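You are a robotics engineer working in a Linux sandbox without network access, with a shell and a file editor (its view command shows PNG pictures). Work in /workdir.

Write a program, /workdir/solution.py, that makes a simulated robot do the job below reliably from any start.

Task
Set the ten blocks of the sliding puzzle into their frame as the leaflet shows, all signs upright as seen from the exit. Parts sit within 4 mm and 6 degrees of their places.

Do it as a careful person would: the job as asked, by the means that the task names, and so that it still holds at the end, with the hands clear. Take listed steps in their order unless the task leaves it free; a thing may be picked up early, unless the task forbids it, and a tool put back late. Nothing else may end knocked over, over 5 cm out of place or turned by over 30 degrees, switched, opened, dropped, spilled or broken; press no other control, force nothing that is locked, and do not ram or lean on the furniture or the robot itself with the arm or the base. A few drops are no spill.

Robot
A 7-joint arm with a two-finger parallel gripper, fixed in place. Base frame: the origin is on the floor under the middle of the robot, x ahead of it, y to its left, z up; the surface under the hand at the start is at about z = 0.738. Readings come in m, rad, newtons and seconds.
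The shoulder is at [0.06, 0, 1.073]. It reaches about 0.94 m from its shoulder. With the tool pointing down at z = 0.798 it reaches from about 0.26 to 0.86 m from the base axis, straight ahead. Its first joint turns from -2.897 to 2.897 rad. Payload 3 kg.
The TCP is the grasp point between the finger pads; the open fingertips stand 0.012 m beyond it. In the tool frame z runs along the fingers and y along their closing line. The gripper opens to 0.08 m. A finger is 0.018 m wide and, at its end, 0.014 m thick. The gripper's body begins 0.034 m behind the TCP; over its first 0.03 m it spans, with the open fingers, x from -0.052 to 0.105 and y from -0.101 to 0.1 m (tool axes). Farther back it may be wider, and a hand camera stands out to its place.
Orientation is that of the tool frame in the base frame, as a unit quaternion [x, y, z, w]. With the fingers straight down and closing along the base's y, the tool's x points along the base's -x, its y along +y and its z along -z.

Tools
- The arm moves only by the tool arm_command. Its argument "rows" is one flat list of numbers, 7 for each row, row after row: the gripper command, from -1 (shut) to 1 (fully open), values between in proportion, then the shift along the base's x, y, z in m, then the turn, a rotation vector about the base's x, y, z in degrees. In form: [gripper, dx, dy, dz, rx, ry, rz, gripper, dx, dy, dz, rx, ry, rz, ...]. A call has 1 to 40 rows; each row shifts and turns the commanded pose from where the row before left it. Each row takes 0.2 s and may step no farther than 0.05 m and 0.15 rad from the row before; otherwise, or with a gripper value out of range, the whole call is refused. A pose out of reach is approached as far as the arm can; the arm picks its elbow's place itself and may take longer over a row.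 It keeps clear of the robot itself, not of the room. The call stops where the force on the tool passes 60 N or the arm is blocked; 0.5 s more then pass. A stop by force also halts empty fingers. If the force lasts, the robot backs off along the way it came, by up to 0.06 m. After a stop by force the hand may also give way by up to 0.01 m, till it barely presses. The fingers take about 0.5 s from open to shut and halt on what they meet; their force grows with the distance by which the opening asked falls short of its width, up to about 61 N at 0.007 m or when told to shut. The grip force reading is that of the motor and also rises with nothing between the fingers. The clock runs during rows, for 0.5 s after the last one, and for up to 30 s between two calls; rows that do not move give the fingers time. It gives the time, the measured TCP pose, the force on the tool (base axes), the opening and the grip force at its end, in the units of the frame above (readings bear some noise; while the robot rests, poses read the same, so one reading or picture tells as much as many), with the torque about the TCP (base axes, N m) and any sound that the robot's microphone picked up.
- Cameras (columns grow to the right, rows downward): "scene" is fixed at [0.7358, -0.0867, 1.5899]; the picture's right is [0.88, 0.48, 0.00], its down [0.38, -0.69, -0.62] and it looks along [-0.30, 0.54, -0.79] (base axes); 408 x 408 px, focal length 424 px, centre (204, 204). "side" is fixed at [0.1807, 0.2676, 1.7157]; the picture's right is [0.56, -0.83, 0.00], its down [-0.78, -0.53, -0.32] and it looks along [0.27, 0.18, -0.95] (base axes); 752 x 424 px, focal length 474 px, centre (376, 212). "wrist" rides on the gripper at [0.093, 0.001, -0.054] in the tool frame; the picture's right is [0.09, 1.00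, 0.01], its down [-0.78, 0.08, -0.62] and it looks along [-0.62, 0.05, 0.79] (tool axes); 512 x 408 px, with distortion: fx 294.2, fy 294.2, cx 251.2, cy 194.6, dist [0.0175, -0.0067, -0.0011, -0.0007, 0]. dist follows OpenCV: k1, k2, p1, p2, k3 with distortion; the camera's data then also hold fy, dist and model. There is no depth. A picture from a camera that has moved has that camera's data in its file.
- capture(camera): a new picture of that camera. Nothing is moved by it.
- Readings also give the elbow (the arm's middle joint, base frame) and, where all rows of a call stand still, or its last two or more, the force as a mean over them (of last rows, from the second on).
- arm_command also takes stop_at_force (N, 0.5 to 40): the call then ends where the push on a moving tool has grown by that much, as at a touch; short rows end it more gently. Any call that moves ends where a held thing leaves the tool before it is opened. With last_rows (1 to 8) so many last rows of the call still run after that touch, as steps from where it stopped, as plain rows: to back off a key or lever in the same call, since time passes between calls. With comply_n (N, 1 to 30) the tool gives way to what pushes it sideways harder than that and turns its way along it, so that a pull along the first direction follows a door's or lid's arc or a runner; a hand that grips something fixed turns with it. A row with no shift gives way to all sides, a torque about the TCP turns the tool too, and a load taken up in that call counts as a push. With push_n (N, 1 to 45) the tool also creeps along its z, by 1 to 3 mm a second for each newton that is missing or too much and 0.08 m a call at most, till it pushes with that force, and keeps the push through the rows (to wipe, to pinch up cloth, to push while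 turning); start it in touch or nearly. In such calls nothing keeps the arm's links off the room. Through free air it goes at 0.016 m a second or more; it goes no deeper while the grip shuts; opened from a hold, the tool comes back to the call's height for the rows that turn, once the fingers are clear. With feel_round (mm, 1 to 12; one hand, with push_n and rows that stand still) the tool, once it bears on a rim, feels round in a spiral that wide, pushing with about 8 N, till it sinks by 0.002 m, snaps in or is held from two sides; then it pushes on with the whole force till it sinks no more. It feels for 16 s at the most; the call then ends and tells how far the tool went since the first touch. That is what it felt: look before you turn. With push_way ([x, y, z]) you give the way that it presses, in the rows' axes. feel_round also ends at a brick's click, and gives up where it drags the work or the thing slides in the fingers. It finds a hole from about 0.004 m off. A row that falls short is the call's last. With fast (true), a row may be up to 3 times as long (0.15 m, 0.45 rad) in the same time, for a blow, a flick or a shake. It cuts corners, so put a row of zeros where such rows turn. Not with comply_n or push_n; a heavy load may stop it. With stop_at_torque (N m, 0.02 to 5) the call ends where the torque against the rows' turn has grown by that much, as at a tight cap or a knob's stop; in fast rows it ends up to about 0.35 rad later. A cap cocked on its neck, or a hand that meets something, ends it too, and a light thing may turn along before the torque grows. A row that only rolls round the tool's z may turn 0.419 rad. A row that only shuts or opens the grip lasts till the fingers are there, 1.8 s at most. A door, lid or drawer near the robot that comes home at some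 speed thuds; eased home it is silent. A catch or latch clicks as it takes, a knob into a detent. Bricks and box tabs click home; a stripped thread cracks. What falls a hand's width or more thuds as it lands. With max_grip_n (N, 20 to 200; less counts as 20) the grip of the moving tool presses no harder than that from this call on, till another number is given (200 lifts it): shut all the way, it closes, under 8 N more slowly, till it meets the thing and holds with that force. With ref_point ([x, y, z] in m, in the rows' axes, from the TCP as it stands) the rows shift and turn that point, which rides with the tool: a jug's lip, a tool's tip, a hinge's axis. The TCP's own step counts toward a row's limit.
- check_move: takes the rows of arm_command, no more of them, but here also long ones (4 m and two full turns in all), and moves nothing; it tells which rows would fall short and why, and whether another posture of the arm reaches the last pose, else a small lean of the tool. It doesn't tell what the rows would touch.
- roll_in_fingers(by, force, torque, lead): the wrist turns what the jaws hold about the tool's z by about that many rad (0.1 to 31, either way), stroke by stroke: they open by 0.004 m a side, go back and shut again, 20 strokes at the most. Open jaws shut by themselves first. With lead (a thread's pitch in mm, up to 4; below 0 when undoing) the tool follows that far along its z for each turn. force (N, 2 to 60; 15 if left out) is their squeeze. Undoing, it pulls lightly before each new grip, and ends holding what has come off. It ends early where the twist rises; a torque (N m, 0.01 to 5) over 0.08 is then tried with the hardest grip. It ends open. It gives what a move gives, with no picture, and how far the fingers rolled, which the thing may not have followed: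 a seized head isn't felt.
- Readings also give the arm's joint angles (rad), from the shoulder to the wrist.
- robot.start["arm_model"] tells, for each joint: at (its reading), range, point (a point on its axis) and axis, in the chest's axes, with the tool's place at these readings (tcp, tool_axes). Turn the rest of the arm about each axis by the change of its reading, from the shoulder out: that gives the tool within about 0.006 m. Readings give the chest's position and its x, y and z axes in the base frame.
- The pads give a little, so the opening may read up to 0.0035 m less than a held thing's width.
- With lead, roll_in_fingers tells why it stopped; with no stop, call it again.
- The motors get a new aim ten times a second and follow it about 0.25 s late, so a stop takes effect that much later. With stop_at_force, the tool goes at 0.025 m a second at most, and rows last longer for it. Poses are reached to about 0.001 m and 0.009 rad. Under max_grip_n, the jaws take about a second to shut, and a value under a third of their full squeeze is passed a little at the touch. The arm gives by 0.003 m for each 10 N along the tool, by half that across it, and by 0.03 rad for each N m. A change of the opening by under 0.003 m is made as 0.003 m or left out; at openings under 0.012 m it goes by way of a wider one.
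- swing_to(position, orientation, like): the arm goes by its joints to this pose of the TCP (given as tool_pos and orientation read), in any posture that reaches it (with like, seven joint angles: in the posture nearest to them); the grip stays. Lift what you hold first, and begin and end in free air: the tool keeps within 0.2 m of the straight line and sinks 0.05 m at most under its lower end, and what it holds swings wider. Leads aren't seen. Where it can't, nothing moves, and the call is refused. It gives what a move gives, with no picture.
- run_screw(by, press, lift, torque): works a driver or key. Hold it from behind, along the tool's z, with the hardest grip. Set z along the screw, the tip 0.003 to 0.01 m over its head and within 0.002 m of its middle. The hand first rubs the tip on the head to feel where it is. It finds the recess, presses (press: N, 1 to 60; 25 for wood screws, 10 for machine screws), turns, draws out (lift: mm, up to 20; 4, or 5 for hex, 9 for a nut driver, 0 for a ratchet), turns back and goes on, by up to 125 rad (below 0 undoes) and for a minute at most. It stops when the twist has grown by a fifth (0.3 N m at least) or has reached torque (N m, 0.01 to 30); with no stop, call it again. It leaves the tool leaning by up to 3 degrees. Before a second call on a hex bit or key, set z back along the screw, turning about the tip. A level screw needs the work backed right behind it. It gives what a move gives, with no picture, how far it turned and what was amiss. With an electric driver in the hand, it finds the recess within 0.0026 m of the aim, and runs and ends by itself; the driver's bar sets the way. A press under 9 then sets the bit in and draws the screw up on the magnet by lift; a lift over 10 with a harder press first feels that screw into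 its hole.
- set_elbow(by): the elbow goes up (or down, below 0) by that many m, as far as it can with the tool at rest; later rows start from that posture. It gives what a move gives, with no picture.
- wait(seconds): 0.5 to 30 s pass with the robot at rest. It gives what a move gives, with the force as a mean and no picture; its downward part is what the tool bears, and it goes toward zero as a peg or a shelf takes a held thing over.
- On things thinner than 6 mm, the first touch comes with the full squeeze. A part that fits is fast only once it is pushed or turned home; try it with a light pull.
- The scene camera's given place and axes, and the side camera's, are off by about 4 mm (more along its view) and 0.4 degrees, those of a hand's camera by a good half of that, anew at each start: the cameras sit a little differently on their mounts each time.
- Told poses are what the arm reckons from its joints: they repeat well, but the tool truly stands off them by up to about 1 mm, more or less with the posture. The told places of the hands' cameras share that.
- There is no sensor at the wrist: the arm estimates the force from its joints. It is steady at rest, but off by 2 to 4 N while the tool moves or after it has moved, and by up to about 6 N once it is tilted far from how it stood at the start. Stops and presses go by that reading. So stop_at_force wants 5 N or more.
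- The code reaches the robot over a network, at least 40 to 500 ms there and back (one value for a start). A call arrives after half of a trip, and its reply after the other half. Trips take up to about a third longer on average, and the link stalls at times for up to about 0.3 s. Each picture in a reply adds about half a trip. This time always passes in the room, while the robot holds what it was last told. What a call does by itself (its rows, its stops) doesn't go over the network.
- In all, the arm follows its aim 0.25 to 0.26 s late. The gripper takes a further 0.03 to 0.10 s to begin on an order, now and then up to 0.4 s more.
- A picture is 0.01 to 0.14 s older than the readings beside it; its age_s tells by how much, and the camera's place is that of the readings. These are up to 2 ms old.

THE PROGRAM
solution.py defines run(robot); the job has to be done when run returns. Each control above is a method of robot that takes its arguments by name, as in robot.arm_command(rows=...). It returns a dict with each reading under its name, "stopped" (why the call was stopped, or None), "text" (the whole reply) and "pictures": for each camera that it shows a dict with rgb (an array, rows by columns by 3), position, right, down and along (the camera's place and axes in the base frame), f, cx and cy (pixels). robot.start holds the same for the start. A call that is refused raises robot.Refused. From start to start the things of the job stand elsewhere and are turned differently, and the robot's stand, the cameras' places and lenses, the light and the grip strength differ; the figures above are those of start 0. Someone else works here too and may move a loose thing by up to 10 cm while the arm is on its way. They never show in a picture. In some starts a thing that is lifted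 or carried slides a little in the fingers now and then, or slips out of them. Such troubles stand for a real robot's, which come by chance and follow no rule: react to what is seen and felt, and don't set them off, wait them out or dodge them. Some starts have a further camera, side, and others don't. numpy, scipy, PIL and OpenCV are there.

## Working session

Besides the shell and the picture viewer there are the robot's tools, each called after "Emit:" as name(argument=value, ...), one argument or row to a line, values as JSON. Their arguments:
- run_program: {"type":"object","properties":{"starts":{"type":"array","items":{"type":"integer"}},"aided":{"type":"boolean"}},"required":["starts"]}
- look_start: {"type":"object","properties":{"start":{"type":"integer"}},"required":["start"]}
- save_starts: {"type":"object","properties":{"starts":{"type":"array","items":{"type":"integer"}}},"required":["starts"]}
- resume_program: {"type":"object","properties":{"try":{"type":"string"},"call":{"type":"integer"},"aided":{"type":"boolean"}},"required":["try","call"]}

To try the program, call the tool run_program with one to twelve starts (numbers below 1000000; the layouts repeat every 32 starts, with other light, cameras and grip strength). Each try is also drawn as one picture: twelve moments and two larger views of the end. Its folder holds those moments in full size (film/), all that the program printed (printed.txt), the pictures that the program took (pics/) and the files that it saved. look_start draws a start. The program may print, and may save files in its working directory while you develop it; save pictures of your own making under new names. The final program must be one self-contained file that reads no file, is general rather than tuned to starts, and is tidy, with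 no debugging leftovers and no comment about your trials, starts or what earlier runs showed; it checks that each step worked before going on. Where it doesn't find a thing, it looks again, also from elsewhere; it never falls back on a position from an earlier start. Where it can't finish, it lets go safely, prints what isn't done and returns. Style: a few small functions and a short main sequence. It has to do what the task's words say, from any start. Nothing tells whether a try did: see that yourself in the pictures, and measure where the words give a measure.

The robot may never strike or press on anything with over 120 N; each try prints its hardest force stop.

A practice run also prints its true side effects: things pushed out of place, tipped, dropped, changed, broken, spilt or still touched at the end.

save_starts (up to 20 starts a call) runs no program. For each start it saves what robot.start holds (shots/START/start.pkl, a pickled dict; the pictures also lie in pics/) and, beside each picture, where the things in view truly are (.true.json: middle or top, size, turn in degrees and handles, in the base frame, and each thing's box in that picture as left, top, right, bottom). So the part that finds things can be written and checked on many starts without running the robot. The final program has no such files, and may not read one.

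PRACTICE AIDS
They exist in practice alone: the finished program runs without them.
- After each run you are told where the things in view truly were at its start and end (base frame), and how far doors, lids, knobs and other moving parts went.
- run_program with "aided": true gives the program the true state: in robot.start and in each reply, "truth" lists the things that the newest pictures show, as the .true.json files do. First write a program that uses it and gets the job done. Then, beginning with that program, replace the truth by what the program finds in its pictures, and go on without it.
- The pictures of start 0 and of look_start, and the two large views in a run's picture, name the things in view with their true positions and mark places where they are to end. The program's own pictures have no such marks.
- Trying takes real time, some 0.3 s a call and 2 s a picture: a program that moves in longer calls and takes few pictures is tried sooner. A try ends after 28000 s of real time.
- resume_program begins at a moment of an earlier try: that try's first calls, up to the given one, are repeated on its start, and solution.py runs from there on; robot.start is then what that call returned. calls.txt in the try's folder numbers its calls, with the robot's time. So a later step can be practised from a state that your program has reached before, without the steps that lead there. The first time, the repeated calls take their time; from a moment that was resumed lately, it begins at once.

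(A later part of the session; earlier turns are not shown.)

Emit:
run_program(
  starts=[16,33,34,37,39,43],
  aided=true,
)

```text
start 16: the program ran to its end; ended at 553 s after 382 calls; force stops 0; side effects: none; picture: runs/016_start16/film.png
truly, at the start (base frame, m): puzzle frame middle [0.693, 0.498, 0.753], turned -42.0 degrees; big red block middle [0.319, 0.575, 0.754], turned -76.0 degrees; wide green block middle [0.538, 0.253, 0.754], turned -179.0 degrees; long blue block middle [0.577, 0.542, 0.754], turned 168.0 degrees; long blue block middle [0.403, 0.615, 0.754], turned 87.0 degrees; long blue block middle [0.363, 0.431, 0.754], turned -1.0 degrees; long blue block middle [0.459, 0.537, 0.754], turned 124.0 degrees; small yellow block middle [0.388, 0.569, 0.754], turned -90.0 degrees; small yellow block middle [0.407, 0.776, 0.754], turned -125.0 degrees; small yellow block middle [0.538, 0.401, 0.754], turned -6.0 degrees; small yellow block middle [0.582, 0.613, 0.754], turned 143.0 degrees; room door middle [-0.344, 0.179, 1.003], turned to 0.0 degrees (shut 0.0, open 100.0)
truly, at the end (base frame, m): puzzle frame middle [0.653, 0.499, 0.753], turned -42.0 degrees; big red block middle [0.682, 0.531, 0.764], turned -43.0 degrees; wide green block middle [0.654, 0.499, 0.764], turned -43.0 degrees; long blue block middle [0.594, 0.484, 0.768], turned -113.0 degrees; long blue block middle [0.403, 0.615, 0.754], turned 87.0 degrees; long blue block middle [0.363, 0.431, 0.754], turned -1.0 degrees; long blue block middle [0.503, 0.546, 0.754], turned 180.0 degrees; small yellow block middle [0.309, 0.595, 0.754], turned -90.0 degrees; small yellow block middle [0.407, 0.776, 0.754], turned -125.0 degrees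; small yellow block middle [0.613, 0.367, 0.754], turned -7.0 degrees; small yellow block middle [0.582, 0.613, 0.754], turned 143.0 degrees; small tea glass middle [0.788, 0.423, 0.774], turned -30.0 degrees; leaflet middle [0.72, 0.759, 0.876], turned -39.0 degrees; small tea glass middle [0.87, 0.401, 0.774], turned -18.0 degrees; drip dish middle [0.777, 0.248, 0.754], turned -85.0 degrees; small tea glass middle [0.928, 0.343, 0.774], turned -5.0 degrees
truly, parts that move: room door turns from 0 (shut) to 100 (open) degrees: 0 at the start, 0 to 0 on the way, 0 at the end
Setback: the green block slipped out of the fingers.
Setback: the green block slipped out of the fingers.
Setback: the blue block slipped out of the fingers.
Setback: the blue block slipped out of the fingers.
Setback: the hand can't bring a blue block to its place.
Setback: the hand can't bring a blue block to its place.
Setback: the hand can't bring a blue block to its place.
Setback: the hand can't bring a blue block to its place.
Setback: the hand can't bring a blue block to its place.
Setback: the hand can't bring a blue block to its place.
Setback: the hand can't bring a blue block to its place.
Setback: the hand can't bring a blue block to its place.
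Setback: the hand can't bring a blue block to its place.
Setback: the hand can't bring a blue block to its place.
Setback: the hand can't bring a blue block to its place.
Setback: the hand can't bring a blue block to its place.
Setback: the hand can't bring a blue block to its place.
Setback: the hand can't bring a blue block to its place.
Setback: the hand can't bring a blue block to its place.
Setback: the hand can't bring a blue block to its place.
Setback: the hand can't bring a blue block to its place.
Not done: blue block at (-1.5, 1.5), blue block at (1.5, 1.5), blue block at (-1.5, -0.5), blue block at (1.5, -0.5), yellow block at (-0.5, -1), yellow block at (0.5, -1), yellow block at (-1.5, -2), yellow block at (1.5, -2).

start 33: the program ran to its end; ended at 473 s after 262 calls; force stops 0; side effects: none; picture: runs/016_start33/film.png
truly, at the start (base frame, m): puzzle frame middle [0.504, 0.15, 0.758], turned -91.0 degrees; big red block middle [0.562, 0.359, 0.759], turned -54.0 degrees; wide green block middle [0.656, 0.461, 0.759], turned 0.0 degrees; long blue block middle [0.84, 0.355, 0.759], turned -113.0 degrees; long blue block middle [0.655, 0.196, 0.759], turned 112.0 degrees; long blue block middle [0.788, 0.497, 0.759], turned 144.0 degrees; long blue block middle [0.837, 0.126, 0.759], turned 158.0 degrees; small yellow block middle [0.747, 0.397, 0.759], turned -79.0 degrees; small yellow block middle [0.777, 0.122, 0.759], turned -119.0 degrees; small yellow block middle [0.732, 0.262, 0.759], turned -144.0 degrees; small yellow block middle [0.685, 0.372, 0.759], turned -13.0 degrees; drip dish middle [0.72, -0.156, 0.76], turned -104.0 degrees
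truly, at the end (base frame, m): puzzle frame middle [0.507, 0.15, 0.758], turned -91.0 degrees; big red block middle [0.549, 0.15, 0.769], turned -91.0 degrees; wide green block middle [0.508, 0.151, 0.769], turned -91.0 degrees; long blue block middle [0.495, 0.193, 0.769], turned -91.0 degrees; long blue block middle [0.55, 0.192, 0.769], turned -91.0 degrees; long blue block middle [0.493, 0.108, 0.769], turned -91.0 degrees; long blue block middle [0.548, 0.107, 0.769], turned -91.0 degrees; small yellow block middle [0.452, 0.109, 0.769], turned -91.0 degrees; small yellow block middle [0.48, 0.137, 0.769], turned -91.0 degrees; small yellow block middle [0.453, 0.194, 0.769], turned -90.0 degrees; small yellow block middle [0.481, 0.165, 0.769], turned -93.0 degrees; small tea glass middle [0.814, -0.035, 0.777], turned -106.0 degrees; drip dish middle [0.72, -0.156, 0.76], turned -104.0 degrees; small tea glass middle [0.88, -0.111, 0.777], turned -117.0 degrees; leaflet middle [1.01, 0.196, 0.875], turned -90.0 degrees
Setback: the blue block slipped out of the fingers.
All ten blocks are in their places.

start 34: the program ran to its end; ended at 325 s after 244 calls; force stops 0; side effects: none; picture: runs/016_start34/film.png
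truly, at the start (base frame, m): puzzle frame middle [0.676, -0.174, 0.741], turned -108.0 degrees; big red block middle [0.611, -0.001, 0.742], turned -138.0 degrees; wide green block middle [0.815, -0.086, 0.742], turned -77.0 degrees; long blue block middle [0.534, -0.392, 0.742], turned 120.0 degrees; long blue block middle [0.785, -0.333, 0.742], turned 150.0 degrees; long blue block middle [0.801, 0.024, 0.742], turned 68.0 degrees; long blue block middle [0.83, -0.229, 0.742], turned -19.0 degrees; small yellow block middle [0.651, 0.132, 0.742], turned -174.0 degrees; small yellow block middle [0.508, -0.196, 0.742], turned -85.0 degrees; small yellow block middle [0.487, -0.139, 0.742], turned 71.0 degrees; small yellow block middle [0.552, -0.31, 0.742], turned 7.0 degrees
truly, at the end (base frame, m): puzzle frame middle [0.676, -0.175, 0.741], turned -109.0 degrees; big red block middle [0.72, -0.189, 0.752], turned -109.0 degrees; wide green block middle [0.677, -0.174, 0.752], turned -108.0 degrees; long blue block middle [0.735, -0.145, 0.752], turned -109.0 degrees; long blue block middle [0.74, -0.066, 0.742], turned 45.0 degrees; long blue block middle [0.705, -0.234, 0.752], turned -109.0 degrees; long blue block middle [0.83, -0.229, 0.742], turned -19.0 degrees; small yellow block middle [0.651, 0.132, 0.742], turned -174.0 degrees; small yellow block middle [0.508, -0.196, 0.742], turned -85.0 degrees; small yellow block middle [0.487, -0.139, 0.742], turned 71.0 degrees; small yellow block middle [0.552, -0.31, 0.742], turned 7.0 degrees; leaflet middle [0.974, -0.16, 0.854], turned -93.0 degrees; small tea glass middle [0.851, -0.446, 0.761], turned -70.0 degrees; drip dish middle [0.629, -0.52, 0.742], turned -132.0 degrees; small tea glass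 middle [0.829, -0.535, 0.761], turned -74.0 degrees
Setback: the red block slipped out of the fingers.
Setback: the blue block slipped out of the fingers.
Setback: the hand can't bring a blue block to its place.
Setback: the hand can't bring a blue block to its place.
Setback: the hand can't bring a blue block to its place.
Setback: the hand can't bring a blue block to its place.
Setback: the hand can't bring a blue block to its place.
Setback: the hand can't bring a blue block to its place.
Setback: the hand can't bring a blue block to its place.
Setback: the hand can't bring a blue block to its place.
Setback: the hand can't bring a blue block to its place.
Setback: the hand can't bring a blue block to its place.
Setback: the hand can't bring a blue block to its place.
Setback: the hand can't bring a blue block to its place.
Setback: the hand can't bring a blue block to its place.
Setback: the hand can't bring a blue block to its place.
Setback: the hand can't bring a blue block to its place.
Setback: the hand can't bring a blue block to its place.
Setback: the hand can't bring a blue block to its place.
Setback: the hand can't bring a blue block to its place.
Setback: the hand can't bring a blue block to its place.
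Not done: blue block at (-1.5, -0.5), blue block at (1.5, -0.5), yellow block at (-0.5, -1), yellow block at (0.5, -1), yellow block at (-1.5, -2), yellow block at (1.5, -2).

start 37: the program ran to its end; ended at 488 s after 311 calls; force stops 0; side effects: puzzle block was dropped, not set down; picture: runs/016_start37/film.png
truly, at the start (base frame, m): puzzle frame middle [0.45, 0.543, 0.744], turned -45.0 degrees; big red block middle [0.343, 0.782, 0.745], turned 63.0 degrees; wide green block middle [0.405, 0.723, 0.745], turned 21.0 degrees; long blue block middle [0.584, 0.613, 0.745], turned 102.0 degrees; long blue block middle [0.381, 0.29, 0.745], turned -103.0 degrees; long blue block middle [0.612, 0.436, 0.745], turned -28.0 degrees; long blue block middle [0.175, 0.681, 0.745], turned -160.0 degrees; small yellow block middle [0.291, 0.467, 0.745], turned 99.0 degrees; small yellow block middle [0.509, 0.27, 0.745], turned -116.0 degrees; small yellow block middle [0.553, 0.369, 0.745], turned -142.0 degrees; small yellow block middle [0.322, 0.578, 0.745], turned 61.0 degrees
truly, at the end (base frame, m): puzzle frame middle [0.45, 0.543, 0.744], turned -45.0 degrees; big red block middle [0.481, 0.573, 0.755], turned -45.0 degrees; wide green block middle [0.45, 0.545, 0.755], turned -45.0 degrees; long blue block middle [0.471, 0.504, 0.755], turned -45.0 degrees; long blue block middle [0.513, 0.541, 0.759], turned -45.0 degrees; long blue block middle [0.45, 0.604, 0.755], turned -45.0 degrees; long blue block middle [0.41, 0.565, 0.755], turned -45.0 degrees; small yellow block middle [0.44, 0.474, 0.755], turned -46.0 degrees; small yellow block middle [0.381, 0.535, 0.755], turned -45.0 degrees; small yellow block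 middle [0.42, 0.532, 0.755], turned -45.0 degrees; small yellow block middle [0.441, 0.514, 0.755], turned -46.0 degrees; leaflet middle [0.662, 0.763, 0.863], turned -44.0 degrees; small tea glass middle [0.799, 0.493, 0.763], turned -70.0 degrees; drip dish middle [0.66, 0.265, 0.746], turned -78.0 degrees; small tea glass middle [0.831, 0.391, 0.763], turned -71.0 degrees; small tea glass middle [0.849, 0.297, 0.763], turned -59.0 degrees
Setback: the blue block slipped out of the fingers.
Setback: the blue block slipped out of the fingers.
Setback: the blue block slipped out of the fingers.
Setback: the yellow block slipped out of the fingers.
All ten blocks are in their places.

start 39: the program ran to its end; ended at 1453 s after 976 calls; force stops 0; side effects: none; picture: runs/016_start39/film.png
truly, at the start (base frame, m): puzzle frame middle [0.634, 0.089, 0.741], turned -40.0 degrees; big red block middle [0.672, 0.27, 0.742], turned -49.0 degrees; wide green block middle [0.817, 0.245, 0.742], turned -164.0 degrees; long blue block middle [0.587, 0.311, 0.742], turned -141.0 degrees; long blue block middle [0.783, 0.056, 0.742], turned 152.0 degrees; long blue block middle [0.782, 0.434, 0.742], turned -140.0 degrees; long blue block middle [0.769, 0.328, 0.742], turned 41.0 degrees; small yellow block middle [0.806, 0.167, 0.742], turned -13.0 degrees; small yellow block middle [0.565, 0.214, 0.742], turned -33.0 degrees; small yellow block middle [0.479, 0.286, 0.742], turned -13.0 degrees; small yellow block middle [0.427, -0.078, 0.742], turned -169.0 degrees; drip dish middle [0.69, -0.2, 0.742], turned -59.0 degrees
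truly, at the end (base frame, m): puzzle frame middle [0.636, 0.09, 0.741], turned -40.0 degrees; big red block middle [0.666, 0.125, 0.753], turned -40.0 degrees; wide green block middle [0.636, 0.092, 0.753], turned -40.0 degrees; long blue block middle [0.631, 0.154, 0.753], turned -40.0 degrees; long blue block middle [0.7, 0.096, 0.753], turned -40.0 degrees; long blue block middle [0.662, 0.051, 0.753], turned -40.0 degrees; long blue block middle [0.592, 0.109, 0.753], turned -40.0 degrees; small yellow block middle [0.632, 0.016, 0.753], turned -40.0 degrees; small yellow block middle [0.606, 0.078, 0.753], turned -41.0 degrees; small yellow block middle [0.629, 0.059, 0.753], turned -40.0 degrees; small yellow block middle [0.564, 0.075, 0.753], turned -40.0 degrees; small tea glass middle [0.863, -0.123, 0.76], turned -97.0 degrees; leaflet middle [0.974, 0.164, 0.866], turned -84.0 degrees; drip dish middle [0.69, -0.2, 0.742], turned -59.0 degrees; small tea glass middle [0.846, -0.196, 0.76], turned -89.0 degrees; small tea glass middle [0.826, -0.272, 0.76], turned -86.0 degrees
Setback: the blue block slipped out of the fingers.
Setback: the frame is not where it was.
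Setback: the yellow block slipped out of the fingers.
Setback: the yellow block slipped out of the fingers.
Setback: the hand can't bring a red block to its place.
Setback: the hand can't bring a red block to its place.
Setback: the hand can't bring a red block to its place.
Setback: the hand can't bring a red block to its place.
Setback: the hand can't bring a red block to its place.
Setback: the hand can't bring a red block to its place.
Setback: the hand can't bring a red block to its place.
Setback: the hand can't bring a red block to its place.
Setback: the hand can't bring a red block to its place.
Setback: the yellow block slipped out of the fingers.
All ten blocks are in their places.

start 43: the program ran to its end; ended at 686 s after 397 calls; force stops 0; side effects: none; picture: runs/016_start43/film.png
truly, at the start (base frame, m): puzzle frame middle [0.493, 0.483, 0.741], turned -29.0 degrees; big red block middle [0.625, 0.567, 0.742], turned -56.0 degrees; wide green block middle [0.409, 0.598, 0.742], turned -113.0 degrees; long blue block middle [0.3, 0.359, 0.742], turned 123.0 degrees; long blue block middle [0.355, 0.544, 0.742], turned -11.0 degrees; long blue block middle [0.543, 0.628, 0.742], turned 90.0 degrees; long blue block middle [0.434, 0.687, 0.742], turned 43.0 degrees; small yellow block middle [0.648, 0.345, 0.742], turned 65.0 degrees; small yellow block middle [0.287, 0.544, 0.742], turned -117.0 degrees; small yellow block middle [0.679, 0.441, 0.742], turned 47.0 degrees; small yellow block middle [0.613, 0.234, 0.742], turned 22.0 degrees
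truly, at the end (base frame, m): puzzle frame middle [0.494, 0.483, 0.741], turned -28.0 degrees; big red block middle [0.512, 0.519, 0.752], turned -29.0 degrees; wide green block middle [0.493, 0.484, 0.752], turned -28.0 degrees; long blue block middle [0.549, 0.5, 0.752], turned -28.0 degrees; long blue block middle [0.477, 0.539, 0.752], turned -28.0 degrees; long blue block middle [0.524, 0.453, 0.752], turned -28.0 degrees; long blue block middle [0.452, 0.492, 0.752], turned -28.0 degrees; small yellow block middle [0.492, 0.453, 0.752], turned -27.0 degrees; small yellow block middle [0.469, 0.466, 0.752], turned -27.0 degrees; small yellow block middle [0.433, 0.457, 0.752], turned -28.0 degrees; small yellow block middle [0.505, 0.418, 0.752], turned -28.0 degrees; leaflet middle [0.729, 0.665, 0.858], turned -40.0 degrees; small tea glass middle [0.788, 0.427, 0.761], turned -7.0 degrees; small tea glass middle [0.817, 0.345, 0.761], turned -19.0 degrees; drip dish middle [0.792, 0.198, 0.743], turned 13.0 degrees; small tea glass middle [0.899, 0.309, 0.761], turned -23.0 degrees
Setback: the red block slipped out of the fingers.
Setback: the blue block slipped out of the fingers.
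Setback: the frame is not where it was.
Setback: the blue block slipped out of the fingers.
Setback: the blue block slipped out of the fingers.
Setback: the blue block slipped out of the fingers.
Setback: the yellow block slipped out of the fingers.
All ten blocks are in their places.
```

```bash
cd /workdir && python3 chk.py 016
```

```text
016_start16 FAIL 122.4mm 71deg calls 382 cpu 96 t 553 aside 8
     [100] DROP False green [103] green slipped [108] examine green [135] examine green [158] green slipped [163] examine green [205] examine green [256] blue slipped [268] DROP True blue [271] blue slipped [275] examine blue [290] search ['blue'] [290] examine blue [317] hand can't bring a blue to its place [321] hand can't bring a blue to its place [325] hand can't bring a blue to its place [329] hand can't bring a blue to its place [333] hand can't bring a blue to its place [337] hand can't bring a blue to its place [341] hand can't bring a blue to its place [345] hand can't bring a blue to its place [349] hand can't bring a blue to its place [353] hand can't bring a blue to its place [357] hand can't bring a blue to its place [361] hand can't bring a blue to its place [365] hand can't bring a blue to its place [369] hand can't bring a blue to its place [373] hand can't bring a blue to its
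016_start33 OK 1.7mm 2deg calls 262 cpu 52 t 473 aside 2
     [116] DROP False blue [119] blue slipped [205] PUSH ('yellow', -0.5, -1)
016_start34 FAIL 151.3mm 180deg calls 244 cpu 72 t 325 aside 1
     [56] DROP False red [59] red slipped [64] examine red [151] DROP False blue [154] blue slipped [159] examine blue [171] hand can't bring a blue to its place [175] hand can't bring a blue to its place [179] hand can't bring a blue to its place [183] hand can't bring a blue to its place [187] hand can't bring a blue to its place [191] hand can't bring a blue to its place [195] hand can't bring a blue to its place [199] hand can't bring a blue to its place [203] hand can't bring a blue to its place [207] hand can't bring a blue to its place [211] hand can't bring a blue to its place [215] hand can't bring a blue to its place [219] hand can't bring a blue to its place [223] hand can't bring a blue to its place [227] hand can't bring a blue to its place [231] hand can't bring a blue to its place [235] hand can't bring a blue to its place [239] hand can't bring a blue to its place [243] hand c
016_start37 FAIL 5.5mm 23deg calls 311 cpu 66 t 488 aside 1
     [86] DROP True blue [89] blue slipped [101] DROP False blue [104] blue slipped [112] search ['blue'] [135] DROP True blue [138] blue slipped [145] examine blue [148] PUSH ('blue', 1.5, 1.5) [159] examine blue [245] DROP False yellow [248] yellow slipped [253] examine blue [259] search ['yellow'] [307] examine blue
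016_start39 OK 2.4mm 1deg calls 976 cpu 230 t 1453 aside 7
     [101] DROP True blue [104] blue slipped [108] examine blue [136] frame is not where it was [140] examine blue [283] DROP False yellow [286] yellow slipped [294] search ['yellow'] [332] DROP False yellow [335] yellow slipped [340] examine yellow [343] examine red [358] search ['red', 'yellow'] [361] search ['red', 'yellow'] [364] search ['red', 'yellow'] [367] search ['red', 'yellow'] [370] search ['red', 'yellow'] [373] search ['red', 'yellow'] [376] search ['red', 'yellow'] [379] search ['red', 'yellow'] [379] examine yellow [385] search ['red', 'yellow'] [388] search ['red', 'yellow'] [391] search ['red', 'yellow'] [394] search ['red', 'yellow'] [394] hand can't bring a red to its place [398] examine yellow [401] examine red [416] search ['red', 'yellow'] [416] examine yellow [422] search ['red', 'yellow'] [425] search ['red', 'yellow'] [428] search ['red', 'yellow'] [431] search ['red
016_start43 OK 2.7mm 1deg calls 397 cpu 77 t 686 aside 3
     [56] DROP False red [59] red slipped [103] DROP True blue [106] blue slipped [113] search ['blue'] [113] examine blue [141] frame is not where it was [145] examine blue [181] DROP False blue [184] blue slipped [192] search ['blue'] [247] blue slipped [275] DROP False blue [278] blue slipped [317] PUSH ('yellow', -0.5, -1) [367] yellow slipped [378] search ['yellow']
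```

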